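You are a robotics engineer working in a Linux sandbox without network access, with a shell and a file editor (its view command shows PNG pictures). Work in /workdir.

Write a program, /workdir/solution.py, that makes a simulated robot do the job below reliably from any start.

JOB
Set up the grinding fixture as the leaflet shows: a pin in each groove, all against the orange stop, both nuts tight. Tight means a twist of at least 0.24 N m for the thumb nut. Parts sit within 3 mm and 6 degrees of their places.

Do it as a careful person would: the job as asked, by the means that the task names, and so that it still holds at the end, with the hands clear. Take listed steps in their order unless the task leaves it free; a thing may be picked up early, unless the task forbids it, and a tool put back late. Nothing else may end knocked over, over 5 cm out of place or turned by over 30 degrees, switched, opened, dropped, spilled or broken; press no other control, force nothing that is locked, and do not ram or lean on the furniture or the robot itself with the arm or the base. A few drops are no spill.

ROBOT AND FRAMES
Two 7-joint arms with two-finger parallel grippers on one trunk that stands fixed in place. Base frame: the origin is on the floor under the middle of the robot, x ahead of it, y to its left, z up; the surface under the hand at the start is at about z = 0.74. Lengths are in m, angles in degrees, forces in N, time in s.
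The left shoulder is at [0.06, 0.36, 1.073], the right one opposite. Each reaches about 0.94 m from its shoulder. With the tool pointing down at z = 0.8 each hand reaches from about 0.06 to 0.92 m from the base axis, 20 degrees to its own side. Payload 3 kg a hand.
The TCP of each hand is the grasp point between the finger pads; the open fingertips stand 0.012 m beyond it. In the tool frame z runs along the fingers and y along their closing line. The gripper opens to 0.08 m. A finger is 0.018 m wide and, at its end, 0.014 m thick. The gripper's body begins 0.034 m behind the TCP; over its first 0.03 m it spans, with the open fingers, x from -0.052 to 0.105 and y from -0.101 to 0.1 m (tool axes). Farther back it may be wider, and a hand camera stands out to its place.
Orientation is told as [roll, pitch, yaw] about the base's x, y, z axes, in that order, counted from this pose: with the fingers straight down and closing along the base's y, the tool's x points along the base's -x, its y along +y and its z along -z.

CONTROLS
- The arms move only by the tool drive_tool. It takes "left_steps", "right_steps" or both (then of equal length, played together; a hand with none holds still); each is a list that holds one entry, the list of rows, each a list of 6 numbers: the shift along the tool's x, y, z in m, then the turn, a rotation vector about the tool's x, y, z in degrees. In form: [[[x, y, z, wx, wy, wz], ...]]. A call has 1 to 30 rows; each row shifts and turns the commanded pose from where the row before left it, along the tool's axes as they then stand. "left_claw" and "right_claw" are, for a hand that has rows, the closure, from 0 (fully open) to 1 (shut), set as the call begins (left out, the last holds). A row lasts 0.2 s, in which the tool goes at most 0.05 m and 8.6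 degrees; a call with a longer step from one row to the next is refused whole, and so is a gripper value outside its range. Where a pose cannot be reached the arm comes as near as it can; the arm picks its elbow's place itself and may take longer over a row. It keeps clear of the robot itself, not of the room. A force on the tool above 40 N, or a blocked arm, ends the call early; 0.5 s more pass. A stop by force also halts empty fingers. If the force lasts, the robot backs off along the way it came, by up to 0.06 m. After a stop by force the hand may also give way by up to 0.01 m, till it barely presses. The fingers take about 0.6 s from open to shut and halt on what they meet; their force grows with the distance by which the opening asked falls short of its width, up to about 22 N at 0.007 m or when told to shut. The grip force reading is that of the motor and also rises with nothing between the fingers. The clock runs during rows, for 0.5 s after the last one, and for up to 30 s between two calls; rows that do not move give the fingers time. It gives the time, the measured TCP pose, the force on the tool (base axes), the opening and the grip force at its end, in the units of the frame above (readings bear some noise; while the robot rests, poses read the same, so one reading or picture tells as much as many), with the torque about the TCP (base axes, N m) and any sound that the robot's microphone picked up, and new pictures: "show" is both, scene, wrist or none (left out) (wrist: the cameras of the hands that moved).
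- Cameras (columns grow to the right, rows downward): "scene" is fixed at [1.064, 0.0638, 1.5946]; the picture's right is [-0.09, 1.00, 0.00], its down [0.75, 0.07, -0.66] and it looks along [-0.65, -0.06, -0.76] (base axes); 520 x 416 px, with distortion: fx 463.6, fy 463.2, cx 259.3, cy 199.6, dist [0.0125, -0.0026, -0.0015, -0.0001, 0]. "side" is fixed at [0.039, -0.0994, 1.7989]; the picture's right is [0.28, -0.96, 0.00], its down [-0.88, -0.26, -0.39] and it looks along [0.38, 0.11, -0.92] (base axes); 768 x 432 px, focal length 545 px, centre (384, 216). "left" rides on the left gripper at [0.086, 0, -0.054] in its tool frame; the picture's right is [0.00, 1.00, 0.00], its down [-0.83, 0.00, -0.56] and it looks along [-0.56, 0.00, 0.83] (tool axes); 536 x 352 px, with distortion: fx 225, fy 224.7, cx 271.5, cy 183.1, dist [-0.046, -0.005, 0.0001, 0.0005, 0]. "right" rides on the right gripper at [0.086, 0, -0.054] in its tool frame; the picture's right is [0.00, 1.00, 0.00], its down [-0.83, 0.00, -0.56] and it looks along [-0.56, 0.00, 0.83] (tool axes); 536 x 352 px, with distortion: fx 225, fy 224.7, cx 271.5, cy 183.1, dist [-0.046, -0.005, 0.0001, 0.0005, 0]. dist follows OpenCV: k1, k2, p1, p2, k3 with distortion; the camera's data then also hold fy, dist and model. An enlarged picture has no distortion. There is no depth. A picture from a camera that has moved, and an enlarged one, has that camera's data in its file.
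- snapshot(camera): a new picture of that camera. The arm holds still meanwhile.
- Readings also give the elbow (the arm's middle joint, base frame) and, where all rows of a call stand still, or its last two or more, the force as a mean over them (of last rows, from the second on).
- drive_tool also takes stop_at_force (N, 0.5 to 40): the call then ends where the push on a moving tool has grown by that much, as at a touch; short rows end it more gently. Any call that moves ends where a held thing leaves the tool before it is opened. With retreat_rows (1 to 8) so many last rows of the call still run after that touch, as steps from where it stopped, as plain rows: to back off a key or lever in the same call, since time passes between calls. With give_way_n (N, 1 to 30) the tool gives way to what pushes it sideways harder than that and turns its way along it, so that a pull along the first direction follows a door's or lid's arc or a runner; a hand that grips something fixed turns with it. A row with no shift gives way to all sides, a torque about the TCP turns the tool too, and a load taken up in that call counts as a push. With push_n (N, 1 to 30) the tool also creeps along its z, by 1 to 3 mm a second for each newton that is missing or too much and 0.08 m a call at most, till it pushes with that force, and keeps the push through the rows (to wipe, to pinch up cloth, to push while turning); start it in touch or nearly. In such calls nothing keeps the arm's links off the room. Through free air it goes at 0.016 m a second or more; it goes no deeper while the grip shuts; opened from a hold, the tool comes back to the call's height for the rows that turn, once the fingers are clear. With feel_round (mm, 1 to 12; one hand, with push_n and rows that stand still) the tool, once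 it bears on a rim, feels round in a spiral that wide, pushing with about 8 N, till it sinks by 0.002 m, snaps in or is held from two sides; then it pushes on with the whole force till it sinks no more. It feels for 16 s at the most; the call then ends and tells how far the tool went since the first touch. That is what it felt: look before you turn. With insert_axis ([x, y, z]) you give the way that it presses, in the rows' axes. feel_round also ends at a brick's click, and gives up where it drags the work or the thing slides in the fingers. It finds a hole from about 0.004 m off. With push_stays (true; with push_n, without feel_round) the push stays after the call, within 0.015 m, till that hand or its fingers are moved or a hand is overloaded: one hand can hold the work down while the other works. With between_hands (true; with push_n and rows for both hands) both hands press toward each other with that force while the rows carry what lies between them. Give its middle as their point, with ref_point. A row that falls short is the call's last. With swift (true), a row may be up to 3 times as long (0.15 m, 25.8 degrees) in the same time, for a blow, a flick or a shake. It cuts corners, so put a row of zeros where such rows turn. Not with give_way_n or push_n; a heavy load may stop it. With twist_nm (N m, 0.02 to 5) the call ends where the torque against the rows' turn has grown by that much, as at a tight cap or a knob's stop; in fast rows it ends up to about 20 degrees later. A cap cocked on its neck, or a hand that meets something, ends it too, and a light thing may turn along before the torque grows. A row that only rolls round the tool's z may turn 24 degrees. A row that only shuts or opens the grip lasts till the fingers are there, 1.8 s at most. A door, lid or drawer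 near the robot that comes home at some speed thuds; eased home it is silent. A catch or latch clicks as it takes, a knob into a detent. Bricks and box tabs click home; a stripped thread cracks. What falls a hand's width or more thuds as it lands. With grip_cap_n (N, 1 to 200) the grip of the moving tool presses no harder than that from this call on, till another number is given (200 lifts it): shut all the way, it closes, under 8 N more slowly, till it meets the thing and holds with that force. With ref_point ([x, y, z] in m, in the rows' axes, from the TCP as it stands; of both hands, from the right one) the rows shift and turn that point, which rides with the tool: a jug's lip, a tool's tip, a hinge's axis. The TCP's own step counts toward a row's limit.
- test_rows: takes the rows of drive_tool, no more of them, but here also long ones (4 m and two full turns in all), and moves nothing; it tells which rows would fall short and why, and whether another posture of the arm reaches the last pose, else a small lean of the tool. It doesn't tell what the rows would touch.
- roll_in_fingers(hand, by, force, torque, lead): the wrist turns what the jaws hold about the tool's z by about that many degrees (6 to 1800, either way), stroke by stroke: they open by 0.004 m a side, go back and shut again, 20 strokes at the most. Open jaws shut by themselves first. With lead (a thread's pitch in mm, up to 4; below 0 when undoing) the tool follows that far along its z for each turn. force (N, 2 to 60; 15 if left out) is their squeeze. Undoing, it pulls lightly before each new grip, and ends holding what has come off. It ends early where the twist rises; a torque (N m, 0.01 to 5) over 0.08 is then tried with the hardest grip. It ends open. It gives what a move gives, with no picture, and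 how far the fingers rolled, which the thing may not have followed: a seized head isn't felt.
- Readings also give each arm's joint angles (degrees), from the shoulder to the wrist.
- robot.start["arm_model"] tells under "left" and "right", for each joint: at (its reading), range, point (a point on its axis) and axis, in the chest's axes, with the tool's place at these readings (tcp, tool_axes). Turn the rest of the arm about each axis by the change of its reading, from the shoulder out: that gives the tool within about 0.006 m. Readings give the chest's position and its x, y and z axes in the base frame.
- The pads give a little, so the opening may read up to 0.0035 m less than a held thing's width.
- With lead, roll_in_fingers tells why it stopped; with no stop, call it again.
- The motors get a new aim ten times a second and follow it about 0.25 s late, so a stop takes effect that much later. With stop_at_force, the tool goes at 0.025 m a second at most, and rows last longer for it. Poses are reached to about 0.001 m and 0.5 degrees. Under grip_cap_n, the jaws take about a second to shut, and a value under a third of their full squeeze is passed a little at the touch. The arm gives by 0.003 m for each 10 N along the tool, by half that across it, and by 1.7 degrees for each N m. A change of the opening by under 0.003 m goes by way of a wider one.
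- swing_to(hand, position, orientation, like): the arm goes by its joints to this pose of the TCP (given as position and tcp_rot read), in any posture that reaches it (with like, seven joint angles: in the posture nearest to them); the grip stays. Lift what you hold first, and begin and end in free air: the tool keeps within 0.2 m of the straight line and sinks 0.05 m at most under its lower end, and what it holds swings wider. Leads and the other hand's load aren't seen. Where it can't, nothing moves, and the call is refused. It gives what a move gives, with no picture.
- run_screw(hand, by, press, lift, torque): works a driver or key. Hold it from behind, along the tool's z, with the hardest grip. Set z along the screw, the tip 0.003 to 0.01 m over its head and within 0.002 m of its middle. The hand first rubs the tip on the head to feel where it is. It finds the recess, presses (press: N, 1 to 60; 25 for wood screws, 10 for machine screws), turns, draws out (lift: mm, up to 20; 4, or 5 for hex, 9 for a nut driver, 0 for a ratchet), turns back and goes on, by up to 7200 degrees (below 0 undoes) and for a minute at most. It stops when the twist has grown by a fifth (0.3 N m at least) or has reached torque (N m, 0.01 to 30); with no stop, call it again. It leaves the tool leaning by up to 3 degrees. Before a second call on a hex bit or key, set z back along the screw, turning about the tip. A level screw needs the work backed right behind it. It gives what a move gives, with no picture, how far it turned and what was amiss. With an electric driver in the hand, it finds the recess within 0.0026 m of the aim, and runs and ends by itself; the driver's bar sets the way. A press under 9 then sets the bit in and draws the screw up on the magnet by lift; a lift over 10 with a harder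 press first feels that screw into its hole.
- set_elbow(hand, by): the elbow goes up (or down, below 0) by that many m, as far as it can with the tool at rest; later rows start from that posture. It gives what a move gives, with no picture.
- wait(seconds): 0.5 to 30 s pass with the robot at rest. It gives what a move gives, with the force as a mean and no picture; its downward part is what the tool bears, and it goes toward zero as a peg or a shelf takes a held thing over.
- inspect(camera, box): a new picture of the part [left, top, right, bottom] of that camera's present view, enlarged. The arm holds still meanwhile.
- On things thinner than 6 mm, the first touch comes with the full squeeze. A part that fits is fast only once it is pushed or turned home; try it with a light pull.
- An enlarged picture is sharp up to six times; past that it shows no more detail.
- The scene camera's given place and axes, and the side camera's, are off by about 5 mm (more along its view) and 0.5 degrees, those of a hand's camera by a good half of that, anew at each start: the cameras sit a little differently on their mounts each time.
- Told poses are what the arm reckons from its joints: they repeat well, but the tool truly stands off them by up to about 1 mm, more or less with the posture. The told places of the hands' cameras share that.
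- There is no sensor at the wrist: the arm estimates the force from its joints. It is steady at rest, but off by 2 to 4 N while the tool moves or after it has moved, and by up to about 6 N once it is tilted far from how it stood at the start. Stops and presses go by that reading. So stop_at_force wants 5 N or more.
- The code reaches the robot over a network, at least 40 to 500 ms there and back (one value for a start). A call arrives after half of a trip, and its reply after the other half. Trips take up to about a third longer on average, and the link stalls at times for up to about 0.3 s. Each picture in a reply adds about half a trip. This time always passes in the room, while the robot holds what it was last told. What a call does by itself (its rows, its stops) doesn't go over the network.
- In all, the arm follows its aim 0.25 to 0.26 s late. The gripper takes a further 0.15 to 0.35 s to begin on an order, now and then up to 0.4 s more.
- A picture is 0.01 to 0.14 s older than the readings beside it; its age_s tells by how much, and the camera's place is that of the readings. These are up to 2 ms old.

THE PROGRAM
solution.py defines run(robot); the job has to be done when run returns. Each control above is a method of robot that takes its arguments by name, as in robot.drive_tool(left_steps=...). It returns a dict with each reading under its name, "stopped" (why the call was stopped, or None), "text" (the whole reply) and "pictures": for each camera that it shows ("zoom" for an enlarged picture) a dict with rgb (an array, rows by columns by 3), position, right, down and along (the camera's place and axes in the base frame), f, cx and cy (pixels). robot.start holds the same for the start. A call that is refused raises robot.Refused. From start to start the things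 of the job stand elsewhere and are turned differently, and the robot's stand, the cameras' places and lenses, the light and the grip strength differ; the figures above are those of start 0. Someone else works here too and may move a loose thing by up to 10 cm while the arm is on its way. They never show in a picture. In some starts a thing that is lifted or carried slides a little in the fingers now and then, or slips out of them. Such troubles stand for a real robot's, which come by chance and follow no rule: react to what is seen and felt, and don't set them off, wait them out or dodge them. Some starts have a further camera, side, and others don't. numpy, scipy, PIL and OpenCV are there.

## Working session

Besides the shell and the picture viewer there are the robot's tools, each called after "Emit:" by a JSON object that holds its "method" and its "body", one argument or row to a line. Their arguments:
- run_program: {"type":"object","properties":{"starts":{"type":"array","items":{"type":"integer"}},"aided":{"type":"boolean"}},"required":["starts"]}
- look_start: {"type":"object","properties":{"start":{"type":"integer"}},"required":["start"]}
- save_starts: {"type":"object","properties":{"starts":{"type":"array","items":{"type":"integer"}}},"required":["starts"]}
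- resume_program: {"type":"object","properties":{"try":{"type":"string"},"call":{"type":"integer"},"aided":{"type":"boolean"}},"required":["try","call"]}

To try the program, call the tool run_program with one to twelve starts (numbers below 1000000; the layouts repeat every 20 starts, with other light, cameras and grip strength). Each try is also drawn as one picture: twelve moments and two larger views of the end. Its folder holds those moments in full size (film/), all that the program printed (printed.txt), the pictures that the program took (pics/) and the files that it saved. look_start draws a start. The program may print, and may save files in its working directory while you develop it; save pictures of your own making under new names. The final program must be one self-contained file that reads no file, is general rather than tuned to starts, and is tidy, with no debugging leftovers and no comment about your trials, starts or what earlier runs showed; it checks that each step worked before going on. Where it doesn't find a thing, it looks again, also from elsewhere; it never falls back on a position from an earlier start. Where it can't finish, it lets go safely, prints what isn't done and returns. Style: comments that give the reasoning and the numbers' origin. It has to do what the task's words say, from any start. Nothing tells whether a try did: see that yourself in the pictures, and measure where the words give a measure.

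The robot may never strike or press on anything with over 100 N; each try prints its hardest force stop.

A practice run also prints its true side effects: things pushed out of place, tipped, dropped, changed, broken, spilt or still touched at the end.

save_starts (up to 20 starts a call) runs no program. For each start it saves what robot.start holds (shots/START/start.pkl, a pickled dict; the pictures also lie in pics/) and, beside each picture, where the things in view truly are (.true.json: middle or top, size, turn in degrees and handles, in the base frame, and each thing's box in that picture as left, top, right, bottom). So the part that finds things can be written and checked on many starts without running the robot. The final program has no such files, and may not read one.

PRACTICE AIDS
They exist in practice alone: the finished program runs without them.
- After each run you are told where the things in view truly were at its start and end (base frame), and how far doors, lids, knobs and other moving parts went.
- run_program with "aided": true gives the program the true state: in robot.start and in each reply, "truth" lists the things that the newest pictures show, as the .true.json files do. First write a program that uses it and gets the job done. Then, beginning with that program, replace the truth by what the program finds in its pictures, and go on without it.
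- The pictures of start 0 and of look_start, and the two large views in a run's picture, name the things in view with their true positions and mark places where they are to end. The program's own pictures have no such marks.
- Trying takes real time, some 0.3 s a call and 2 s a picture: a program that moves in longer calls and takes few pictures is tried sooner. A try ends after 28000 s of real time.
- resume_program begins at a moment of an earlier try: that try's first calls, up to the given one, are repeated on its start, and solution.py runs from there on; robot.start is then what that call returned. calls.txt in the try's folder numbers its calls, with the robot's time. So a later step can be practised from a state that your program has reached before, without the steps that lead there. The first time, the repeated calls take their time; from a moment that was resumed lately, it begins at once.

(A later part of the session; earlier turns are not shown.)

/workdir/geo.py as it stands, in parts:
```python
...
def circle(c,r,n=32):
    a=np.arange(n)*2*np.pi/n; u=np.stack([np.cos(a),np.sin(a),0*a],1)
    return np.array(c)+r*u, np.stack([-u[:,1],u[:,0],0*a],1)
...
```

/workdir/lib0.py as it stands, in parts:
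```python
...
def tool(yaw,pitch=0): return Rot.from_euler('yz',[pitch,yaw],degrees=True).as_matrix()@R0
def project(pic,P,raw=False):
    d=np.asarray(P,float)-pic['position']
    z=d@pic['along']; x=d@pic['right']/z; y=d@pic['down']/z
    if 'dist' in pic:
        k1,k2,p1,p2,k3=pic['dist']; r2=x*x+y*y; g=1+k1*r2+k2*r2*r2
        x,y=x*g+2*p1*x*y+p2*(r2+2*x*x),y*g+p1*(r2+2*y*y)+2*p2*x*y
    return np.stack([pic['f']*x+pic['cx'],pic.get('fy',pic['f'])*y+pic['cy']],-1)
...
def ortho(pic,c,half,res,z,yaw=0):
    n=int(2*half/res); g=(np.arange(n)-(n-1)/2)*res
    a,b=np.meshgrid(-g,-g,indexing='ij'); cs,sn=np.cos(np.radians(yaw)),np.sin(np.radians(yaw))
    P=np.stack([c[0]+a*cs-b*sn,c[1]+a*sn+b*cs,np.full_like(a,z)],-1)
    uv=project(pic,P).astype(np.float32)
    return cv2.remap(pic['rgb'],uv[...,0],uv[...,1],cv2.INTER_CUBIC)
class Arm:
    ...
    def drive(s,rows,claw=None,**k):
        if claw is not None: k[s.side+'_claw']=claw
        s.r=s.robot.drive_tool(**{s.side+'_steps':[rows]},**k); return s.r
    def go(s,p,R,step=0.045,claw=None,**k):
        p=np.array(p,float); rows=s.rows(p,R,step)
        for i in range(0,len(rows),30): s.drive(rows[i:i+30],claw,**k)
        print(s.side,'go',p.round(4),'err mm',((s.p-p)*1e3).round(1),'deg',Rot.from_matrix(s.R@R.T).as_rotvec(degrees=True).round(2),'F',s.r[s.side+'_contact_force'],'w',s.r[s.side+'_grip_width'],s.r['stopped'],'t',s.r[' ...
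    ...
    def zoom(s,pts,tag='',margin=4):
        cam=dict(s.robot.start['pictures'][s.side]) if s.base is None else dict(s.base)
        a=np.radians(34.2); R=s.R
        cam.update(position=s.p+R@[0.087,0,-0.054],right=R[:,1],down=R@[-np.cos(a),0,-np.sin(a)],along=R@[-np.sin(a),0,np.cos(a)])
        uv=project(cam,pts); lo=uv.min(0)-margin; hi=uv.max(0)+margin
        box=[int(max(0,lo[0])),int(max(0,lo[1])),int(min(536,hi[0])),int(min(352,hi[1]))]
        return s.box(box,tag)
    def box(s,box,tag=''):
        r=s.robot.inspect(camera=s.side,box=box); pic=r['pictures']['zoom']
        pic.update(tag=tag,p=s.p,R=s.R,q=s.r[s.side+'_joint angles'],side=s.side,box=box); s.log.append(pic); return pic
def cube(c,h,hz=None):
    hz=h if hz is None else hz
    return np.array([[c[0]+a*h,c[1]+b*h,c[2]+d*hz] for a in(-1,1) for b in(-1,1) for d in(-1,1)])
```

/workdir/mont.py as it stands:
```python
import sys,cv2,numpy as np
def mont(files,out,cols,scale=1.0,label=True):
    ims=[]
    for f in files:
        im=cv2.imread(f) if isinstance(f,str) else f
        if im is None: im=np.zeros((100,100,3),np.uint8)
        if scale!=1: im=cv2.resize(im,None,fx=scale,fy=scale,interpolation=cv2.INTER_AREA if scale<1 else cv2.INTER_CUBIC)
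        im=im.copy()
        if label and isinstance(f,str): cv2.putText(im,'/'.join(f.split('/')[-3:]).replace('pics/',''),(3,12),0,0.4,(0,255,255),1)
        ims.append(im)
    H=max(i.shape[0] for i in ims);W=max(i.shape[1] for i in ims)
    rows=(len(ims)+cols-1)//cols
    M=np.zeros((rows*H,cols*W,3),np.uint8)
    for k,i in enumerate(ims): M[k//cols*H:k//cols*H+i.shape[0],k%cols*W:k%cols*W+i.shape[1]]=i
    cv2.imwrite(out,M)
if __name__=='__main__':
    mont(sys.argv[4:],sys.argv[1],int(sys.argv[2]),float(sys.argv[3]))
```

```bash
cd /workdir; d=$(ls -d runs/*|tail -1); grep -v " go " $d/printed.txt | grep -v ^left_ | cut -c1-260; python3 - <<E
import pickle,numpy as np,cv2
from lib0 import *
from mont import mont
out=[]
for p in pickle.load(open('$d/log.pkl','rb')):
    im=cv2.resize(p['rgb'][...,::-1],None,fx=1.7,fy=1.7,interpolation=cv2.INTER_CUBIC)
    for dx in np.arange(-0.11,0.111,0.01):
        for dz in np.arange(-0.01,0.16,0.01):
            u=(project(p,p['op']+[dx,0,dz])+.5)*1.7-.5
            cv2.circle(im,tuple(np.round(u).astype(int).tolist()),1+(abs(dx)<1e-4 and abs(dz)<1e-4)*2,(0,0,255),-1)
    out.append(im)
mont(out,'view/a.png',2)
E
```

```text
right hand would fall short: row 3 (row 3: the arm is stretched; short by 0.077 m and 0.0 degrees; no clear posture reaches the last pose from here)
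PROBE stud at tool -0.05 0 top is behind TCP by 0.0448 stopped in row 12 (right hand): the force on the tool changed by as much as was asked; the commanded pose now lies on the row's line, as far along as the tool got [1.8, -1.2, 0.2]
PROBE stud at tool -0.04 0 top is behind TCP by 0.0448 stopped in row 12 (right hand): the force on the tool changed by as much as was asked; the commanded pose now lies on the row's line, as far along as the tool got [0.8, 0.3, 0.8]
PROBE stud at tool -0.033 0 top is behind TCP by 0.0447 stopped in row 12 (right hand): the force on the tool changed by as much as was asked; the commanded pose now lies on the row's line, as far along as the tool got [-0.1, 0.3, 1.3]
PROBE stud at tool -0.033 -0.05 top is behind TCP by 0.0556 None [1.3, -0.4, 1.8]
PROBE stud at tool -0.028 0 top is behind TCP by 0.0447 stopped in row 12 (right hand): the force on the tool changed by as much as was asked; the commanded pose now lies on the row's line, as far along as the tool got [1.4, -0.6, 0.4]
PROBE stud at tool -0.022 -0.05 top is behind TCP by 0.0361 stopped in row 10 (right hand): the force on the tool changed by as much as was asked; the commanded pose now lies on the row's line, as far along as the tool got [-0.9, -1.2, 1.3]
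PROBE stud at tool 0 -0.05 top is behind TCP by 0.0337 stopped in row 10 (right hand): the force on the tool changed by as much as was asked; the commanded pose now lies on the row's line, as far along as the tool got [-0.4, -1.3, 3.7]
time_s: 51.0
right_position: [0.6318, -0.0012, 0.7923]
right_tcp_rot: [0.1, -0.1, 0.1]
right_contact_force: [-0.4, -1.3, 3.7]
right_moment: [0.15, 0.08, 0.14]
right_grip_width: 0.0122
right_finger_force: 0.1
right_joint angles: [28.4, 44.1, 4.1, 96.5, -4.3, 39.4, 34.5]
right_elbow: [0.3029, -0.222, 1.2431]
right joints allow a turn about the tool's z of: [110.0, -270.0]
chest position: [0.0, -0.0001, 1.0728]
chest axes: [[1.0, 0.0, 0.0], [0.0, 1.0, 0.0], [0.0, 0.0, 1.0]]
stopped in row 10 (right hand): the force on the tool changed by as much as was asked; the commanded pose now lies on the row's line, as far along as the tool got
PROBE stud at tool 0.024 -0.05 top is behind TCP by 0.0563 None [-0.2, -1.9, 0.3]
PROBE stud at tool 0.033 -0.05 top is behind TCP by 0.0549 None [0.6, -1.5, -0.1]
PROBE stud at tool 0.033 0 top is behind TCP by 0.0554 None [0.9, 0.6, 1.1]
PROBE stud at tool 0.05 0 top is behind TCP by 0.0555 None [0.3, -0.2, 0.2]
PROBE stud at tool 0.076 0 top is behind TCP by 0.0564 None [0.8, -0.8, 0.6]
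PROBE stud at tool 0.09 0 top is behind TCP by 0.0501 stopped in row 12 (right hand): the force on the tool changed by as much as was asked; the commanded pose now lies on the row's line, as far along as the tool got [0.2, -1.0, 2.0]
PROBE stud at tool 0.076 -0.02 top is behind TCP by 0.0563 None [0.4, -0.3, 0.5]
PROBE stud at tool 0.076 -0.03 top is behind TCP by 0.0558 None [0.7, -0.6, 0.1]
PROBE stud at tool 0.076 -0.038 top is behind TCP by 0.0555 None [0.1, -0.8, 1.1]
```

View /workdir/view/a.png

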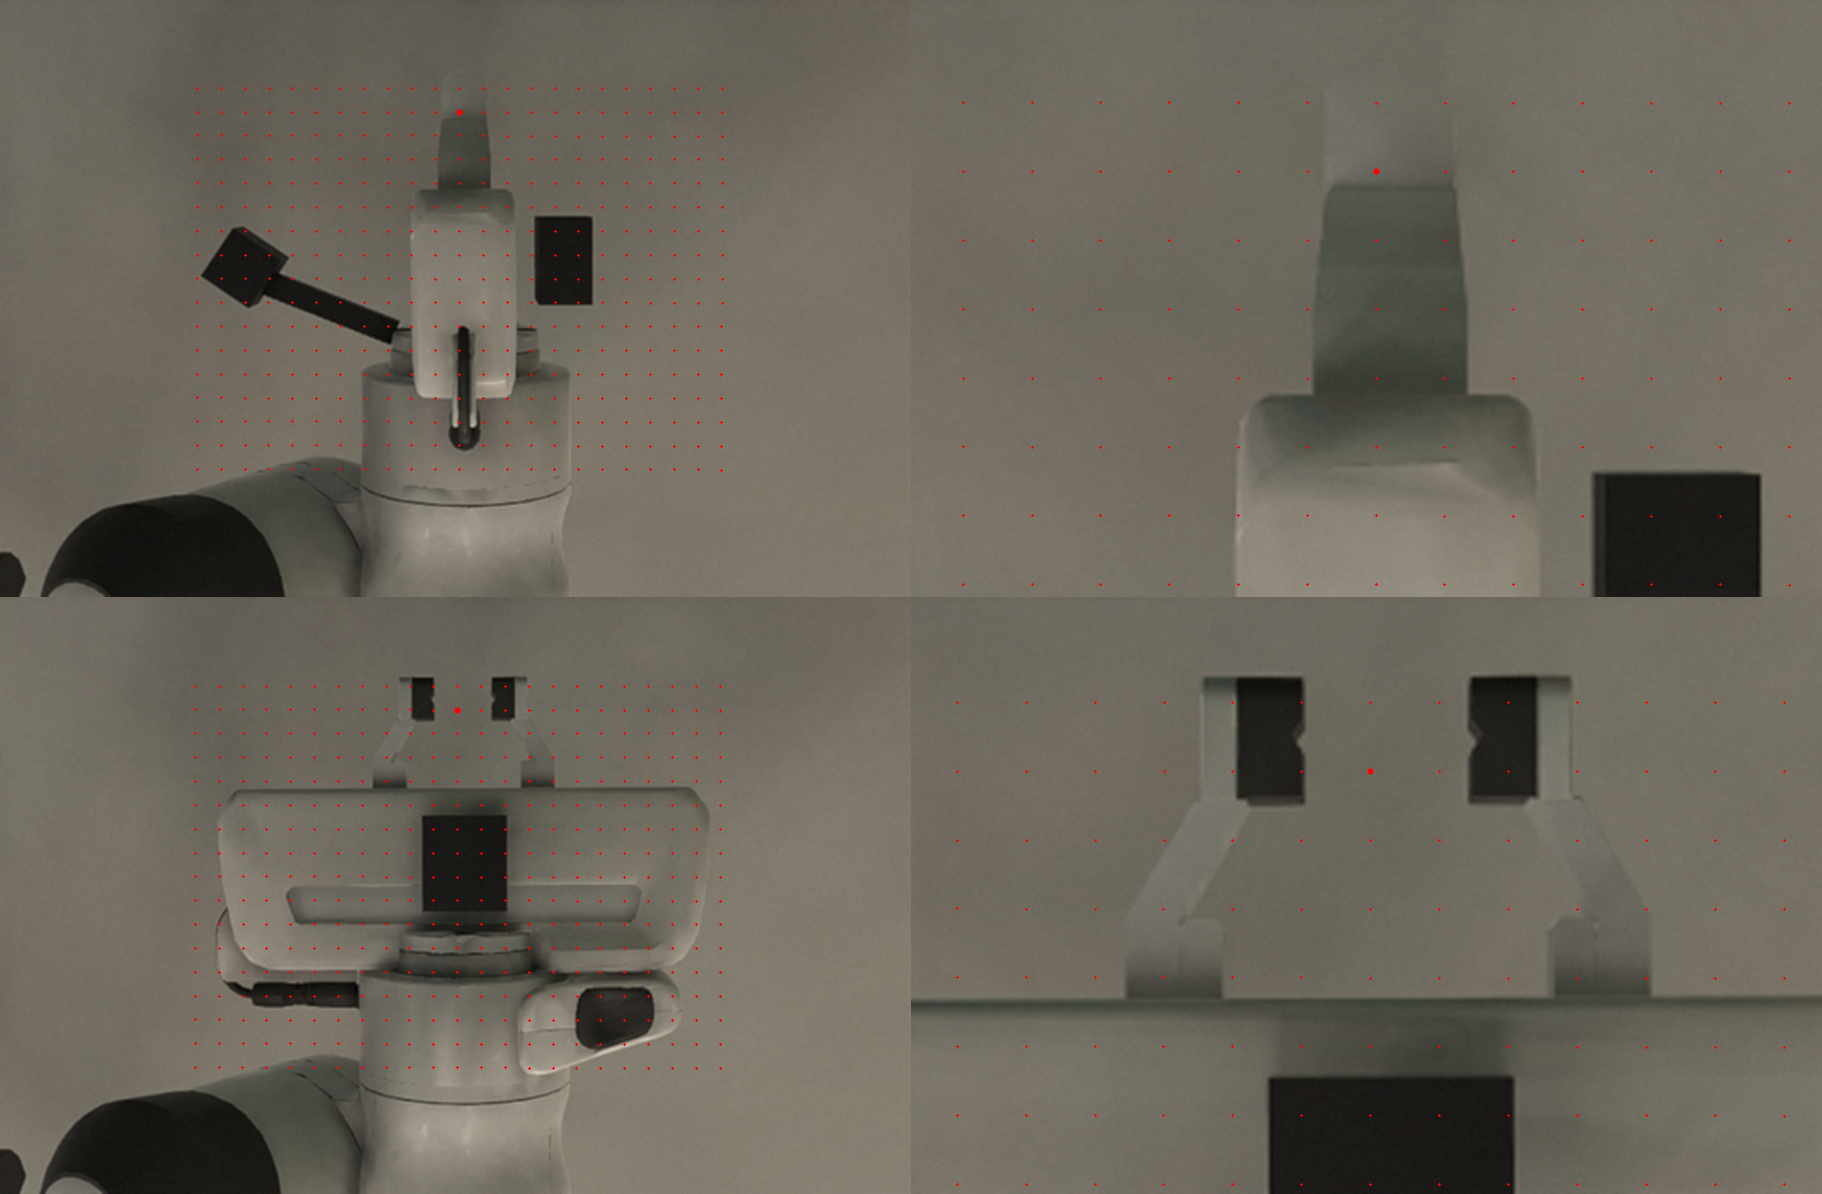

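```bash
cd /workdir; mkdir -p data; cat > exp2.py <<'E'
def cam_go(a,cam,yaw,pitch):
    R=tool(yaw,pitch); a.go(np.array(cam)-R@[0.086,0,-0.054],R); a.drive([[0]*6]*2)
def run(robot):
    t0=time.time()
    Rr=Arm(robot,'right'); L=Arm(robot,'left')
    truth={}
    def note(r):
        for t in r.get('truth',[]): truth[(t['name'],tuple(t['centre']))]=t
    note(robot.start)
    Rr.go([0.4,-0.45,1.05],tool(0))
    for a,ys in((L,[0.3]),(Rr,[0.0,-0.3])):
        for y in ys:
            for x,pitch in((0.44,20),(0.56,0)):
                cam_go(a,[x,y,1.10],0,pitch)
                a.box([0,0,357,235],'survey'); a.box([179,0,536,235],'survey')
        if a is L: L.go([0.35,0.5,1.05],tool(0))
    # rough plate from the yellow label
    best=(0,None)
    for p in Rr.log[:4]:
        o=ortho(p,(0.6,0),0.25,0.002,0.756).astype(float)
        m=((o[...,0]>1.6*o[...,2])&(o[...,1]>1.5*o[...,2])&(o[...,1]>0.75*o[...,0])&(o[...,0]>60)).astype(np.float32)
        grey=(abs(np.log((o[...,1]+5)/(0.5*(o[...,0]+o[...,2])+5)))<0.09)&(o[...,1]>50)
        k=np.zeros((101,101),np.float32); k[-10:-3,28:73]=1/315
        g=np.ones((101,101),np.float32)/101**2
        s=cv2.filter2D(m,-1,k)*cv2.filter2D(grey.astype(np.float32),-1,g)
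        i,j=np.unravel_index(s.argmax(),s.shape)
        if s.max()>best[0]: best=(s.max(),np.array([0.6+(124.5-i)*0.002-0.087+0.075,(124.5-j)*0.002,0.756]))
    C=best[1]; print('plate',best)
    for a,sg in((Rr,1),(L,-1)):
        for dx,dy,z,yaw,pitch in((-0.04,0.0,0.90,0,0),(-0.10,-0.08,0.93,0,-20),(0.0,-0.03,0.92,90,0),(-0.07,0.04,0.92,90,25),(-0.02,-0.04,0.93,170,0)):
            a.go([C[0]+dx,C[1]+sg*dy,z],tool(sg*yaw,pitch)); a.drive([[0]*6]*2)
            a.zoom(cube(C+[0.008,0,0],0.1,0.0),'cal')
        a.go([0.45,-sg*0.3,1.0],tool(sg*90)); a.go([0.35,-sg*0.5,1.05],tool(0))
    pickle.dump(dict(log=Rr.log+L.log,truth=list(truth.values()),C=C),open('log.pkl','wb'))
    open('printed2.txt','w').write(OUT.getvalue()+str(time.time()-t0))
import io,builtins
OUT=io.StringIO()
def print(*a): builtins.print(*a,file=OUT)
E
cat lib0.py exp2.py > solution.py
```

```text
(no output)
```

Emit:
{"method": "run_program", "body": {
  "starts": [0,3,6,7,9,11,12,13,15,17,18,25],
  "aided": true
}}

```text
start 0: the program ran to its end; ended at 80 s after 60 calls; force stops 0; side effects: none; picture: runs/008_start0/film.png
truly, at the start (base frame, m): steel dowel middle [0.313, 0.123, 0.756], turned 120.0 degrees; steel dowel middle [0.614, 0.42, 0.756], turned 34.0 degrees; steel dowel middle [0.633, 0.166, 0.756], turned 76.0 degrees; steel dowel middle [0.413, 0.089, 0.756], turned -173.0 degrees; grooved vee bar middle [0.499, -0.352, 0.751], turned -63.0 degrees; grooved vee bar middle [0.321, -0.194, 0.751], turned 81.0 degrees; orange end stop middle [0.42, -0.174, 0.761], turned -133.0 degrees; pin blank middle [0.542, 0.351, 0.767], turned -108.0 degrees; pin blank middle [0.539, 0.322, 0.767], turned -108.0 degrees; pin blank middle [0.527, 0.297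, 0.767], turned -108.0 degrees; pin blank middle [0.516, 0.271, 0.767], turned -108.0 degrees; pin blank middle [0.512, 0.243, 0.767], turned -108.0 degrees; pin blank middle [0.501, 0.217, 0.767], turned -108.0 degrees; brass clamp bar middle [0.628, -0.225, 0.748], turned -51.0 degrees; spacer collar middle [0.517, -0.176, 0.748], turned 136.0 degrees; spacer collar middle [0.335, -0.057, 0.748], turned -3.0 degrees
truly, at the end (base frame, m): steel dowel middle [0.313, 0.123, 0.756], turned 120.0 degrees; steel dowel middle [0.614, 0.42, 0.756], turned 34.0 degrees; steel dowel middle [0.633, 0.166, 0.756], turned 76.0 degrees; steel dowel middle [0.413, 0.089, 0.756], turned -173.0 degrees; grooved vee bar middle [0.499, -0.352, 0.751], turned -63.0 degrees; grooved vee bar middle [0.321, -0.194, 0.751], turned 81.0 degrees; orange end stop middle [0.42, -0.174, 0.761], turned -133.0 degrees; pin blank middle [0.542, 0.351, 0.767], turned -108.0 degrees; pin blank middle [0.539, 0.322, 0.767], turned -108.0 degrees; pin blank middle [0.527, 0.297, 0.767], turned -108.0 degrees; pin blank middle [0.516, 0.271, 0.767], turned -108.0 degrees; pin blank middle [0.512, 0.243, 0.767], turned -108.0 degrees; pin blank middle [0.501, 0.217, 0.767], turned -108.0 degrees; brass clamp bar middle [0.628, -0.225, 0.748], turned -51.0 degrees; spacer collar middle [0.517, -0.176, 0.748], turned 136.0 degrees; spacer collar middle [0.335, -0.057, 0.748], turned -3.0 degrees

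start 3: the program ran to its end; ended at 85 s after 60 calls; force stops 0; side effects: none; picture: runs/008_start3/film.png
truly, at the start (base frame, m): steel dowel middle [0.422, 0.105, 0.756], turned 43.0 degrees; steel dowel middle [0.588, 0.416, 0.756], turned -177.0 degrees; steel dowel middle [0.47, 0.111, 0.756], turned 71.0 degrees; steel dowel middle [0.467, 0.04, 0.756], turned -108.0 degrees; grooved vee bar middle [0.452, -0.342, 0.751], turned 76.0 degrees; grooved vee bar middle [0.791, -0.322, 0.751], turned 4.0 degrees; orange end stop middle [0.645, -0.255, 0.761], turned 91.0 degrees; pin blank middle [0.591, 0.29, 0.767], turned -97.0 degrees; pin blank middle [0.593, 0.261, 0.767], turned -97.0 degrees; pin blank middle [0.587, 0.234, 0.767], turned -97.0 degrees; pin blank middle [0.58, 0.206, 0.767], turned -97.0 degrees; pin blank middle [0.583, 0.178, 0.767], turned -97.0 degrees; pin blank middle [0.576, 0.151, 0.767], turned -97.0 degrees; brass clamp bar middle [0.569, -0.335, 0.748], turned -108.0 degrees; spacer collar middle [0.685, -0.176, 0.748], turned -101.0 degrees; spacer collar middle [0.385, -0.2, 0.748], turned 10.0 degrees
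truly, at the end (base frame, m): steel dowel middle [0.422, 0.105, 0.756], turned 43.0 degrees; steel dowel middle [0.588, 0.416, 0.756], turned -177.0 degrees; steel dowel middle [0.47, 0.111, 0.756], turned 71.0 degrees; steel dowel middle [0.467, 0.04, 0.756], turned -108.0 degrees; grooved vee bar middle [0.452, -0.342, 0.751], turned 76.0 degrees; grooved vee bar middle [0.791, -0.322, 0.751], turned 4.0 degrees; orange end stop middle [0.645, -0.255, 0.761], turned 91.0 degrees; pin blank middle [0.591, 0.29, 0.767], turned -97.0 degrees; pin blank middle [0.593, 0.261, 0.767], turned -97.0 degrees; pin blank middle [0.587, 0.234, 0.767], turned -97.0 degrees; pin blank middle [0.58, 0.206, 0.767], turned -97.0 degrees; pin blank middle [0.583, 0.178, 0.767], turned -97.0 degrees; pin blank middle [0.576, 0.151, 0.767], turned -97.0 degrees; brass clamp bar middle [0.569, -0.335, 0.748], turned -108.0 degrees; spacer collar middle [0.685, -0.176, 0.748], turned -101.0 degrees; spacer collar middle [0.385, -0.2, 0.748], turned 10.0 degrees

start 6: the program ran to its end; ended at 70 s after 60 calls; force stops 0; side effects: none; picture: runs/008_start6/film.png
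truly, at the start (base frame, m): steel dowel middle [0.522, 0.182, 0.756], turned -114.0 degrees; steel dowel middle [0.709, 0.128, 0.756], turned -43.0 degrees; steel dowel middle [0.68, 0.302, 0.756], turned 27.0 degrees; steel dowel middle [0.64, 0.224, 0.756], turned -140.0 degrees; grooved vee bar middle [0.713, -0.325, 0.751], turned -102.0 degrees; grooved vee bar middle [0.832, -0.408, 0.751], turned 51.0 degrees; orange end stop middle [0.633, -0.333, 0.761], turned -115.0 degrees; pin blank middle [0.791, 0.265, 0.767], turned -76.0 degrees; pin blank middle [0.804, 0.239, 0.767], turned -76.0 degrees; pin blank middle [0.807, 0.212, 0.767], turned -76.0 degrees; pin blank middle [0.811, 0.184, 0.767], turned -76.0 degrees; pin blank middle [0.824, 0.158, 0.767], turned -76.0 degrees; pin blank middle [0.828, 0.13, 0.767], turned -76.0 degrees; brass clamp bar middle [0.6, -0.183, 0.748], turned -3.0 degrees; spacer collar middle [0.522, -0.102, 0.748], turned -38.0 degrees; spacer collar middle [0.522, -0.252, 0.748], turned -4.0 degrees
truly, at the end (base frame, m): steel dowel middle [0.522, 0.182, 0.756], turned -114.0 degrees; steel dowel middle [0.709, 0.128, 0.756], turned -43.0 degrees; steel dowel middle [0.68, 0.302, 0.756], turned 27.0 degrees; steel dowel middle [0.64, 0.224, 0.756], turned -140.0 degrees; grooved vee bar middle [0.713, -0.325, 0.751], turned -102.0 degrees; grooved vee bar middle [0.832, -0.408, 0.751], turned 51.0 degrees; orange end stop middle [0.633, -0.333, 0.761], turned -115.0 degrees; pin blank middle [0.791, 0.265, 0.767], turned -76.0 degrees; pin blank middle [0.804, 0.239, 0.767], turned -76.0 degrees; pin blank middle [0.807, 0.212, 0.767], turned -76.0 degrees; pin blank middle [0.811, 0.184, 0.767], turned -76.0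 degrees; pin blank middle [0.824, 0.158, 0.767], turned -76.0 degrees; pin blank middle [0.828, 0.13, 0.767], turned -76.0 degrees; brass clamp bar middle [0.6, -0.183, 0.748], turned -3.0 degrees; spacer collar middle [0.522, -0.102, 0.748], turned -38.0 degrees; spacer collar middle [0.522, -0.252, 0.748], turned -4.0 degrees

start 7: the program ran to its end; ended at 80 s after 60 calls; force stops 0; side effects: none; picture: runs/008_start7/film.png
truly, at the start (base frame, m): steel dowel middle [0.749, 0.11, 0.756], turned 105.0 degrees; steel dowel middle [0.607, 0.073, 0.756], turned 139.0 degrees; steel dowel middle [0.649, 0.392, 0.756], turned 31.0 degrees; steel dowel middle [0.653, 0.112, 0.756], turned 82.0 degrees; grooved vee bar middle [0.774, -0.275, 0.751], turned 95.0 degrees; grooved vee bar middle [0.892, -0.37, 0.751], turned -57.0 degrees; orange end stop middle [0.582, -0.352, 0.761], turned -159.0 degrees; pin blank middle [0.763, 0.316, 0.767], turned -90.0 degrees; pin blank middle [0.769, 0.288, 0.767], turned -90.0 degrees; pin blank middle [0.766, 0.26, 0.767], turned -90.0 degrees; pin blank middle [0.763, 0.232, 0.767], turned -90.0 degrees; pin blank middle [0.77, 0.204, 0.767], turned -90.0 degrees; pin blank middle [0.767, 0.176, 0.767], turned -90.0 degrees; brass clamp bar middle [0.703, -0.247, 0.748], turned -93.0 degrees; spacer collar middle [0.828, -0.264, 0.748], turned -85.0 degrees; spacer collar middle [0.56, -0.149, 0.748], turned 144.0 degrees
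truly, at the end (base frame, m): steel dowel middle [0.749, 0.11, 0.756], turned 105.0 degrees; steel dowel middle [0.607, 0.073, 0.756], turned 139.0 degrees; steel dowel middle [0.649, 0.392, 0.756], turned 31.0 degrees; steel dowel middle [0.653, 0.112, 0.756], turned 82.0 degrees; grooved vee bar middle [0.774, -0.275, 0.751], turned 95.0 degrees; grooved vee bar middle [0.892, -0.37, 0.751], turned -57.0 degrees; orange end stop middle [0.582, -0.352, 0.761], turned -159.0 degrees; pin blank middle [0.763, 0.316, 0.767], turned -90.0 degrees; pin blank middle [0.769, 0.288, 0.767], turned -90.0 degrees; pin blank middle [0.766, 0.26, 0.767], turned -90.0 degrees; pin blank middle [0.763, 0.232, 0.767], turned -90.0 degrees; pin blank middle [0.77, 0.204, 0.767], turned -90.0 degrees; pin blank middle [0.767, 0.176, 0.767], turned -90.0 degrees; brass clamp bar middle [0.703, -0.247, 0.748], turned -93.0 degrees; spacer collar middle [0.828, -0.264, 0.748], turned -85.0 degrees; spacer collar middle [0.56, -0.149, 0.748], turned 144.0 degrees

start 9: the program ran to its end; ended at 80 s after 60 calls; force stops 0; side effects: none; picture: runs/008_start9/film.png
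truly, at the start (base frame, m): steel dowel middle [0.55, 0.342, 0.756], turned 110.0 degrees; steel dowel middle [0.557, 0.19, 0.756], turned -48.0 degrees; steel dowel middle [0.759, 0.272, 0.756], turned 62.0 degrees; steel dowel middle [0.488, 0.093, 0.756], turned -85.0 degrees; grooved vee bar middle [0.607, -0.225, 0.751], turned -98.0 degrees; grooved vee bar middle [0.727, -0.337, 0.751], turned -35.0 degrees; orange end stop middle [0.536, -0.17, 0.761], turned -112.0 degrees; pin blank middle [0.656, 0.354, 0.767], turned -90.0 degrees; pin blank middle [0.661, 0.326, 0.767], turned -90.0 degrees; pin blank middle [0.658, 0.298, 0.767], turned -90.0 degrees; pin blank middle [0.655, 0.27, 0.767], turned -90.0 degrees; pin blank middle [0.661, 0.242, 0.767], turned -90.0 degrees; pin blank middle [0.658, 0.214, 0.767], turned -90.0 degrees; brass clamp bar middle [0.78, 0.005, 0.748], turned 85.0 degrees; spacer collar middle [0.489, -0.041, 0.748], turned -77.0 degrees; spacer collar middle [0.496, -0.273, 0.748], turned 173.0 degrees
truly, at the end (base frame, m): steel dowel middle [0.55, 0.342, 0.756], turned 110.0 degrees; steel dowel middle [0.557, 0.19, 0.756], turned -48.0 degrees; steel dowel middle [0.759, 0.272, 0.756], turned 62.0 degrees; steel dowel middle [0.488, 0.093, 0.756], turned -85.0 degrees; grooved vee bar middle [0.607, -0.225, 0.751], turned -98.0 degrees; grooved vee bar middle [0.727, -0.337, 0.751], turned -35.0 degrees; orange end stop middle [0.536, -0.17, 0.761], turned -112.0 degrees; pin blank middle [0.656, 0.354, 0.767], turned -90.0 degrees; pin blank middle [0.661, 0.326, 0.767], turned -90.0 degrees; pin blank middle [0.658, 0.298, 0.767], turned -90.0 degrees; pin blank middle [0.655, 0.27, 0.767], turned -90.0 degrees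; pin blank middle [0.661, 0.242, 0.767], turned -90.0 degrees; pin blank middle [0.658, 0.214, 0.767], turned -90.0 degrees; brass clamp bar middle [0.78, 0.005, 0.748], turned 85.0 degrees; spacer collar middle [0.489, -0.041, 0.748], turned -77.0 degrees; spacer collar middle [0.496, -0.273, 0.748], turned 173.0 degrees

start 11: the program ran to its end; ended at 73 s after 60 calls; force stops 0; side effects: none; picture: runs/008_start11/film.png
truly, at the start (base frame, m): steel dowel middle [0.69, 0.35, 0.756], turned 119.0 degrees; steel dowel middle [0.576, -0.04, 0.756], turned -131.0 degrees; steel dowel middle [0.662, 0.209, 0.756], turned -22.0 degrees; steel dowel middle [0.534, 0.04, 0.756], turned -89.0 degrees; grooved vee bar middle [0.767, -0.341, 0.751], turned -85.0 degrees; grooved vee bar middle [0.83, -0.376, 0.751], turned 98.0 degrees; orange end stop middle [0.61, -0.331, 0.761], turned 98.0 degrees; pin blank middle [0.79, 0.232, 0.767], turned -83.0 degrees; pin blank middle [0.799, 0.205, 0.767], turned -83.0 degrees; pin blank middle [0.799, 0.177, 0.767], turned -83.0 degrees; pin blank middle [0.799, 0.149, 0.767], turned -83.0 degrees; pin blank middle [0.808, 0.122, 0.767], turned -83.0 degrees; pin blank middle [0.809, 0.094, 0.767], turned -83.0 degrees; brass clamp bar middle [0.701, -0.359, 0.748], turned -80.0 degrees; spacer collar middle [0.512, -0.29, 0.748], turned 20.0 degrees; spacer collar middle [0.592, -0.445, 0.748], turned 106.0 degrees
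truly, at the end (base frame, m): steel dowel middle [0.69, 0.35, 0.756], turned 119.0 degrees; steel dowel middle [0.576, -0.04, 0.756], turned -131.0 degrees; steel dowel middle [0.662, 0.209, 0.756], turned -22.0 degrees; steel dowel middle [0.534, 0.04, 0.756], turned -89.0 degrees; grooved vee bar middle [0.767, -0.341, 0.751], turned -85.0 degrees; grooved vee bar middle [0.83, -0.376, 0.751], turned 98.0 degrees; orange end stop middle [0.61, -0.331, 0.761], turned 98.0 degrees; pin blank middle [0.79, 0.232, 0.767], turned -83.0 degrees; pin blank middle [0.799, 0.205, 0.767], turned -83.0 degrees; pin blank middle [0.799, 0.177, 0.767], turned -83.0 degrees; pin blank middle [0.799, 0.149, 0.767], turned -83.0 degrees; pin blank middle [0.808, 0.122, 0.767], turned -83.0 degrees; pin blank middle [0.809, 0.094, 0.767], turned -83.0 degrees; brass clamp bar middle [0.701, -0.359, 0.748], turned -80.0 degrees; spacer collar middle [0.512, -0.29, 0.748], turned 20.0 degrees; spacer collar middle [0.592, -0.445, 0.748], turned 106.0 degrees

start 12: the program ran to its end; ended at 78 s after 60 calls; force stops 0; side effects: none; picture: runs/008_start12/film.png
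truly, at the start (base frame, m): steel dowel middle [0.485, 0.073, 0.756], turned -84.0 degrees; steel dowel middle [0.535, 0.236, 0.756], turned 35.0 degrees; steel dowel middle [0.519, 0.176, 0.756], turned 154.0 degrees; steel dowel middle [0.44, 0.006, 0.756], turned 19.0 degrees; grooved vee bar middle [0.611, -0.329, 0.751], turned -92.0 degrees; grooved vee bar middle [0.736, -0.382, 0.751], turned -35.0 degrees; orange end stop middle [0.462, -0.411, 0.761], turned 73.0 degrees; pin blank middle [0.64, 0.262, 0.767], turned -85.0 degrees; pin blank middle [0.648, 0.234, 0.767], turned -85.0 degrees; pin blank middle [0.647, 0.206, 0.767], turned -85.0 degrees; pin blank middle [0.647, 0.178, 0.767], turned -85.0 degrees; pin blank middle [0.655, 0.151, 0.767], turned -85.0 degrees; pin blank middle [0.655, 0.123, 0.767], turned -85.0 degrees; brass clamp bar middle [0.566, -0.341, 0.748], turned -89.0 degrees; spacer collar middle [0.533, -0.217, 0.748], turned 151.0 degrees; spacer collar middle [0.381, -0.135, 0.748], turned 84.0 degrees
truly, at the end (base frame, m): steel dowel middle [0.485, 0.073, 0.756], turned -84.0 degrees; steel dowel middle [0.535, 0.236, 0.756], turned 35.0 degrees; steel dowel middle [0.519, 0.176, 0.756], turned 154.0 degrees; steel dowel middle [0.44, 0.006, 0.756], turned 19.0 degrees; grooved vee bar middle [0.611, -0.329, 0.751], turned -92.0 degrees; grooved vee bar middle [0.736, -0.382, 0.751], turned -35.0 degrees; orange end stop middle [0.462, -0.411, 0.761], turned 73.0 degrees; pin blank middle [0.64, 0.262, 0.767], turned -85.0 degrees; pin blank middle [0.648, 0.234, 0.767], turned -85.0 degrees; pin blank middle [0.647, 0.206, 0.767], turned -85.0 degrees; pin blank middle [0.647, 0.178, 0.767], turned -85.0 degrees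; pin blank middle [0.655, 0.151, 0.767], turned -85.0 degrees; pin blank middle [0.655, 0.123, 0.767], turned -85.0 degrees; brass clamp bar middle [0.566, -0.341, 0.748], turned -89.0 degrees; spacer collar middle [0.533, -0.217, 0.748], turned 151.0 degrees; spacer collar middle [0.381, -0.135, 0.748], turned 84.0 degrees

start 13: the program ran to its end; ended at 72 s after 60 calls; force stops 0; side effects: none; picture: runs/008_start13/film.png
truly, at the start (base frame, m): steel dowel middle [0.707, 0.004, 0.756], turned 80.0 degrees; steel dowel middle [0.697, 0.263, 0.756], turned 83.0 degrees; steel dowel middle [0.474, 0.069, 0.756], turned -98.0 degrees; steel dowel middle [0.368, 0.162, 0.756], turned 178.0 degrees; grooved vee bar middle [0.779, -0.309, 0.751], turned -6.0 degrees; grooved vee bar middle [0.744, -0.166, 0.751], turned 89.0 degrees; orange end stop middle [0.471, -0.246, 0.761], turned -59.0 degrees; pin blank middle [0.561, 0.315, 0.767], turned -87.0 degrees; pin blank middle [0.569, 0.287, 0.767], turned -87.0 degrees; pin blank middle [0.567, 0.259, 0.767], turned -87.0 degrees; pin blank middle [0.566, 0.231, 0.767], turned -87.0 degrees; pin blank middle [0.573, 0.203, 0.767], turned -87.0 degrees; pin blank middle [0.572, 0.175, 0.767], turned -87.0 degrees; brass clamp bar middle [0.572, -0.272, 0.748], turned 92.0 degrees; spacer collar middle [0.394, -0.319, 0.748], turned 75.0 degrees; spacer collar middle [0.387, -0.245, 0.748], turned -68.0 degrees
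truly, at the end (base frame, m): steel dowel middle [0.707, 0.004, 0.756], turned 80.0 degrees; steel dowel middle [0.697, 0.263, 0.756], turned 83.0 degrees; steel dowel middle [0.474, 0.069, 0.756], turned -98.0 degrees; steel dowel middle [0.368, 0.162, 0.756], turned 178.0 degrees; grooved vee bar middle [0.779, -0.309, 0.751], turned -6.0 degrees; grooved vee bar middle [0.744, -0.166, 0.751], turned 89.0 degrees; orange end stop middle [0.471, -0.246, 0.761], turned -59.0 degrees; pin blank middle [0.561, 0.315, 0.767], turned -87.0 degrees; pin blank middle [0.569, 0.287, 0.767], turned -87.0 degrees; pin blank middle [0.567, 0.259, 0.767], turned -87.0 degrees; pin blank middle [0.566, 0.231, 0.767], turned -87.0 degrees; pin blank middle [0.573, 0.203, 0.767], turned -87.0 degrees; pin blank middle [0.572, 0.175, 0.767], turned -87.0 degrees; brass clamp bar middle [0.572, -0.272, 0.748], turned 92.0 degrees; spacer collar middle [0.394, -0.319, 0.748], turned 75.0 degrees; spacer collar middle [0.387, -0.245, 0.748], turned -68.0 degrees

start 15: the program ran to its end; ended at 72 s after 60 calls; force stops 0; side effects: none; picture: runs/008_start15/film.png
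truly, at the start (base frame, m): steel dowel middle [0.439, 0.434, 0.756], turned 11.0 degrees; steel dowel middle [0.488, 0.155, 0.756], turned 109.0 degrees; steel dowel middle [0.396, 0.142, 0.756], turned 171.0 degrees; steel dowel middle [0.379, 0.322, 0.756], turned 165.0 degrees; grooved vee bar middle [0.599, -0.211, 0.751], turned -83.0 degrees; grooved vee bar middle [0.737, -0.308, 0.751], turned 81.0 degrees; orange end stop middle [0.733, -0.022, 0.761], turned 113.0 degrees; pin blank middle [0.638, 0.349, 0.767], turned -121.0 degrees; pin blank middle [0.628, 0.322, 0.767], turned -121.0 degrees; pin blank middle [0.611, 0.3, 0.767], turned -121.0 degrees; pin blank middle [0.594, 0.277, 0.767], turned -121.0 degrees; pin blank middle [0.585, 0.25, 0.767], turned -121.0 degrees; pin blank middle [0.568, 0.228, 0.767], turned -121.0 degrees; brass clamp bar middle [0.449, -0.215, 0.748], turned -88.0 degrees; spacer collar middle [0.559, -0.33, 0.748], turned -156.0 degrees; spacer collar middle [0.383, -0.169, 0.748], turned -85.0 degrees
truly, at the end (base frame, m): steel dowel middle [0.439, 0.434, 0.756], turned 11.0 degrees; steel dowel middle [0.488, 0.155, 0.756], turned 109.0 degrees; steel dowel middle [0.396, 0.142, 0.756], turned 171.0 degrees; steel dowel middle [0.379, 0.322, 0.756], turned 165.0 degrees; grooved vee bar middle [0.599, -0.211, 0.751], turned -83.0 degrees; grooved vee bar middle [0.737, -0.308, 0.751], turned 81.0 degrees; orange end stop middle [0.733, -0.022, 0.761], turned 113.0 degrees; pin blank middle [0.638, 0.349, 0.767], turned -121.0 degrees; pin blank middle [0.628, 0.322, 0.767], turned -121.0 degrees; pin blank middle [0.611, 0.3, 0.767], turned -121.0 degrees; pin blank middle [0.594, 0.277, 0.767], turned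 -121.0 degrees; pin blank middle [0.585, 0.25, 0.767], turned -121.0 degrees; pin blank middle [0.568, 0.228, 0.767], turned -121.0 degrees; brass clamp bar middle [0.449, -0.215, 0.748], turned -88.0 degrees; spacer collar middle [0.559, -0.33, 0.748], turned -156.0 degrees; spacer collar middle [0.383, -0.169, 0.748], turned -85.0 degrees

start 17: the program ran to its end; ended at 84 s after 60 calls; force stops 0; side effects: none; picture: runs/008_start17/film.png
truly, at the start (base frame, m): steel dowel middle [0.386, 0.028, 0.756], turned -82.0 degrees; steel dowel middle [0.661, 0.357, 0.756], turned -106.0 degrees; steel dowel middle [0.382, -0.003, 0.756], turned -37.0 degrees; steel dowel middle [0.319, 0.21, 0.756], turned 90.0 degrees; grooved vee bar middle [0.677, -0.127, 0.751], turned -81.0 degrees; grooved vee bar middle [0.648, -0.425, 0.751], turned -83.0 degrees; orange end stop middle [0.438, -0.163, 0.761], turned -6.0 degrees; pin blank middle [0.53, 0.276, 0.767], turned -69.0 degrees; pin blank middle [0.546, 0.252, 0.767], turned -69.0 degrees; pin blank middle [0.553, 0.225, 0.767], turned -69.0 degrees; pin blank middle [0.56, 0.198, 0.767], turned -69.0 degrees; pin blank middle [0.576, 0.174, 0.767], turned -69.0 degrees; pin blank middle [0.583, 0.147, 0.767], turned -69.0 degrees; brass clamp bar middle [0.464, -0.284, 0.748], turned -102.0 degrees; spacer collar middle [0.577, -0.228, 0.748], turned 75.0 degrees; spacer collar middle [0.335, -0.223, 0.748], turned -3.0 degrees
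truly, at the end (base frame, m): steel dowel middle [0.386, 0.028, 0.756], turned -82.0 degrees; steel dowel middle [0.661, 0.357, 0.756], turned -106.0 degrees; steel dowel middle [0.382, -0.003, 0.756], turned -37.0 degrees; steel dowel middle [0.319, 0.21, 0.756], turned 90.0 degrees; grooved vee bar middle [0.677, -0.127, 0.751], turned -81.0 degrees; grooved vee bar middle [0.648, -0.425, 0.751], turned -83.0 degrees; orange end stop middle [0.438, -0.163, 0.761], turned -6.0 degrees; pin blank middle [0.53, 0.276, 0.767], turned -69.0 degrees; pin blank middle [0.546, 0.252, 0.767], turned -69.0 degrees; pin blank middle [0.553, 0.225, 0.767], turned -69.0 degrees; pin blank middle [0.56, 0.198, 0.767], turned -69.0 degrees; pin blank middle [0.576, 0.174, 0.767], turned -69.0 degrees; pin blank middle [0.583, 0.147, 0.767], turned -69.0 degrees; brass clamp bar middle [0.464, -0.284, 0.748], turned -102.0 degrees; spacer collar middle [0.577, -0.228, 0.748], turned 75.0 degrees; spacer collar middle [0.335, -0.223, 0.748], turned -3.0 degrees

start 18: the program ran to its end; ended at 89 s after 60 calls; force stops 0; side effects: none; picture: runs/008_start18/film.png
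truly, at the start (base frame, m): steel dowel middle [0.505, 0.151, 0.756], turned 157.0 degrees; steel dowel middle [0.467, 0.163, 0.756], turned 71.0 degrees; steel dowel middle [0.474, 0.124, 0.756], turned 168.0 degrees; steel dowel middle [0.675, 0.212, 0.756], turned 101.0 degrees; grooved vee bar middle [0.722, -0.139, 0.751], turned -74.0 degrees; grooved vee bar middle [0.828, -0.213, 0.751], turned -93.0 degrees; orange end stop middle [0.6, -0.136, 0.761], turned -90.0 degrees; pin blank middle [0.667, 0.435, 0.767], turned -75.0 degrees; pin blank middle [0.68, 0.41, 0.767], turned -75.0 degrees; pin blank middle [0.685, 0.382, 0.767], turned -75.0 degrees; pin blank middle [0.69, 0.355, 0.767], turned -75.0 degrees; pin blank middle [0.703, 0.329, 0.767], turned -75.0 degrees; pin blank middle [0.707, 0.301, 0.767], turned -75.0 degrees; brass clamp bar middle [0.651, -0.142, 0.748], turned 87.0 degrees; spacer collar middle [0.552, -0.024, 0.748], turned -69.0 degrees; spacer collar middle [0.499, -0.209, 0.748], turned 147.0 degrees
truly, at the end (base frame, m): steel dowel middle [0.505, 0.151, 0.756], turned 157.0 degrees; steel dowel middle [0.467, 0.163, 0.756], turned 71.0 degrees; steel dowel middle [0.474, 0.124, 0.756], turned 168.0 degrees; steel dowel middle [0.675, 0.212, 0.756], turned 101.0 degrees; grooved vee bar middle [0.722, -0.139, 0.751], turned -74.0 degrees; grooved vee bar middle [0.828, -0.213, 0.751], turned -93.0 degrees; orange end stop middle [0.6, -0.136, 0.761], turned -90.0 degrees; pin blank middle [0.667, 0.435, 0.767], turned -75.0 degrees; pin blank middle [0.68, 0.41, 0.767], turned -75.0 degrees; pin blank middle [0.685, 0.382, 0.767], turned -75.0 degrees; pin blank middle [0.69, 0.355, 0.767], turned -75.0 degrees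; pin blank middle [0.703, 0.329, 0.767], turned -75.0 degrees; pin blank middle [0.707, 0.301, 0.767], turned -75.0 degrees; brass clamp bar middle [0.651, -0.142, 0.748], turned 87.0 degrees; spacer collar middle [0.552, -0.024, 0.748], turned -69.0 degrees; spacer collar middle [0.499, -0.209, 0.748], turned 147.0 degrees

start 25: the program ran to its end; ended at 96 s after 60 calls; force stops 0; side effects: none; picture: runs/008_start25/film.png
truly, at the start (base frame, m): steel dowel middle [0.422, 0.047, 0.756], turned 45.0 degrees; steel dowel middle [0.508, -0.01, 0.756], turned -172.0 degrees; steel dowel middle [0.599, 0.118, 0.756], turned -2.0 degrees; steel dowel middle [0.531, -0.165, 0.756], turned -139.0 degrees; grooved vee bar middle [0.639, -0.262, 0.751], turned -75.0 degrees; grooved vee bar middle [0.729, -0.38, 0.751], turned -85.0 degrees; orange end stop middle [0.53, -0.29, 0.761], turned -94.0 degrees; pin blank middle [0.686, 0.318, 0.767], turned -114.0 degrees; pin blank middle [0.68, 0.29, 0.767], turned -114.0 degrees; pin blank middle [0.666, 0.266, 0.767], turned -114.0 degrees; pin blank middle [0.652, 0.241, 0.767], turned -114.0 degrees; pin blank middle [0.646, 0.213, 0.767], turned -114.0 degrees; pin blank middle [0.632, 0.189, 0.767], turned -114.0 degrees; brass clamp bar middle [0.489, -0.319, 0.748], turned -88.0 degrees; spacer collar middle [0.701, -0.167, 0.748], turned 76.0 degrees; spacer collar middle [0.463, -0.168, 0.748], turned -10.0 degrees
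truly, at the end (base frame, m): steel dowel middle [0.422, 0.047, 0.756], turned 45.0 degrees; steel dowel middle [0.508, -0.01, 0.756], turned -172.0 degrees; steel dowel middle [0.599, 0.118, 0.756], turned -2.0 degrees; steel dowel middle [0.531, -0.165, 0.756], turned -139.0 degrees; grooved vee bar middle [0.639, -0.262, 0.751], turned -75.0 degrees; grooved vee bar middle [0.729, -0.38, 0.751], turned -85.0 degrees; orange end stop middle [0.53, -0.29, 0.761], turned -94.0 degrees; pin blank middle [0.686, 0.318, 0.767], turned -114.0 degrees; pin blank middle [0.68, 0.29, 0.767], turned -114.0 degrees; pin blank middle [0.666, 0.266, 0.767], turned -114.0 degrees; pin blank middle [0.652, 0.241, 0.767], turned -114.0 degrees; pin blank middle [0.646, 0.213, 0.767], turned -114.0 degrees; pin blank middle [0.632, 0.189, 0.767], turned -114.0 degrees; brass clamp bar middle [0.489, -0.319, 0.748], turned -88.0 degrees; spacer collar middle [0.701, -0.167, 0.748], turned 76.0 degrees; spacer collar middle [0.463, -0.168, 0.748], turned -10.0 degrees
```

```bash
cd /workdir; for d in $(ls -d runs/*|tail -12); do s=${d##*start}; cp $d/log.pkl data/s$s.pkl; echo $s $(grep plate $d/printed2.txt) $(tail -1 $d/printed2.txt); done; python3 - <<'E'
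import pickle,glob
from mont import mont
ims=[]
for s in (0,6,13,18):
    L=pickle.load(open(f'data/s{s}.pkl','rb'))['log']
    S=[p for p in L if p['tag']=='survey']
    ims+=[S[k]['rgb'][...,::-1] for k in(0,3,6,10)]
print([(p['f'],p['cx'],p['cy'],p['rgb'].shape) for p in S[:2]])
mont(ims,'view/a.png',4,0.9)
E
```

```text
0 plate (np.float32(0.8678561), array([0.529, 0.023, 0.756])) 55.388232469558716
11 plate (np.float32(0.801406), array([ 0.727, -0.077, 0.756])) 53.63295340538025
12 plate (np.float32(0.82716227), array([ 0.577, -0.073, 0.756])) 53.965391635894775
13 plate (np.float32(0.82563335), array([ 0.573, -0.025, 0.756])) 46.05965256690979
15 plate (np.float32(0.8520254), array([0.581, 0.025, 0.756])) 52.21201539039612
17 plate (np.float32(0.7738326), array([ 0.527, -0.027, 0.756])) 55.71451997756958
18 plate (np.float32(0.8708079), array([0.679, 0.073, 0.756])) 53.26269245147705
25 plate (np.float32(0.7895603), array([ 0.627, -0.025, 0.756])) 55.99259853363037
3 plate (np.float32(0.8868925), array([ 0.583, -0.027, 0.756])) 59.65902495384216
6 plate (np.float32(0.87061614), array([ 0.731, -0.023, 0.756])) 51.039536237716675
7 plate (np.float32(0.8561065), array([ 0.731, -0.027, 0.756])) 54.14136242866516
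9 plate (np.float32(0.8242298), array([0.629, 0.021, 0.756])) 50.021445989608765
[(265.5, 424.5, 282.3, (351, 536, 3)), (278.0, 126.2, 280.0, (351, 536, 3))]
```

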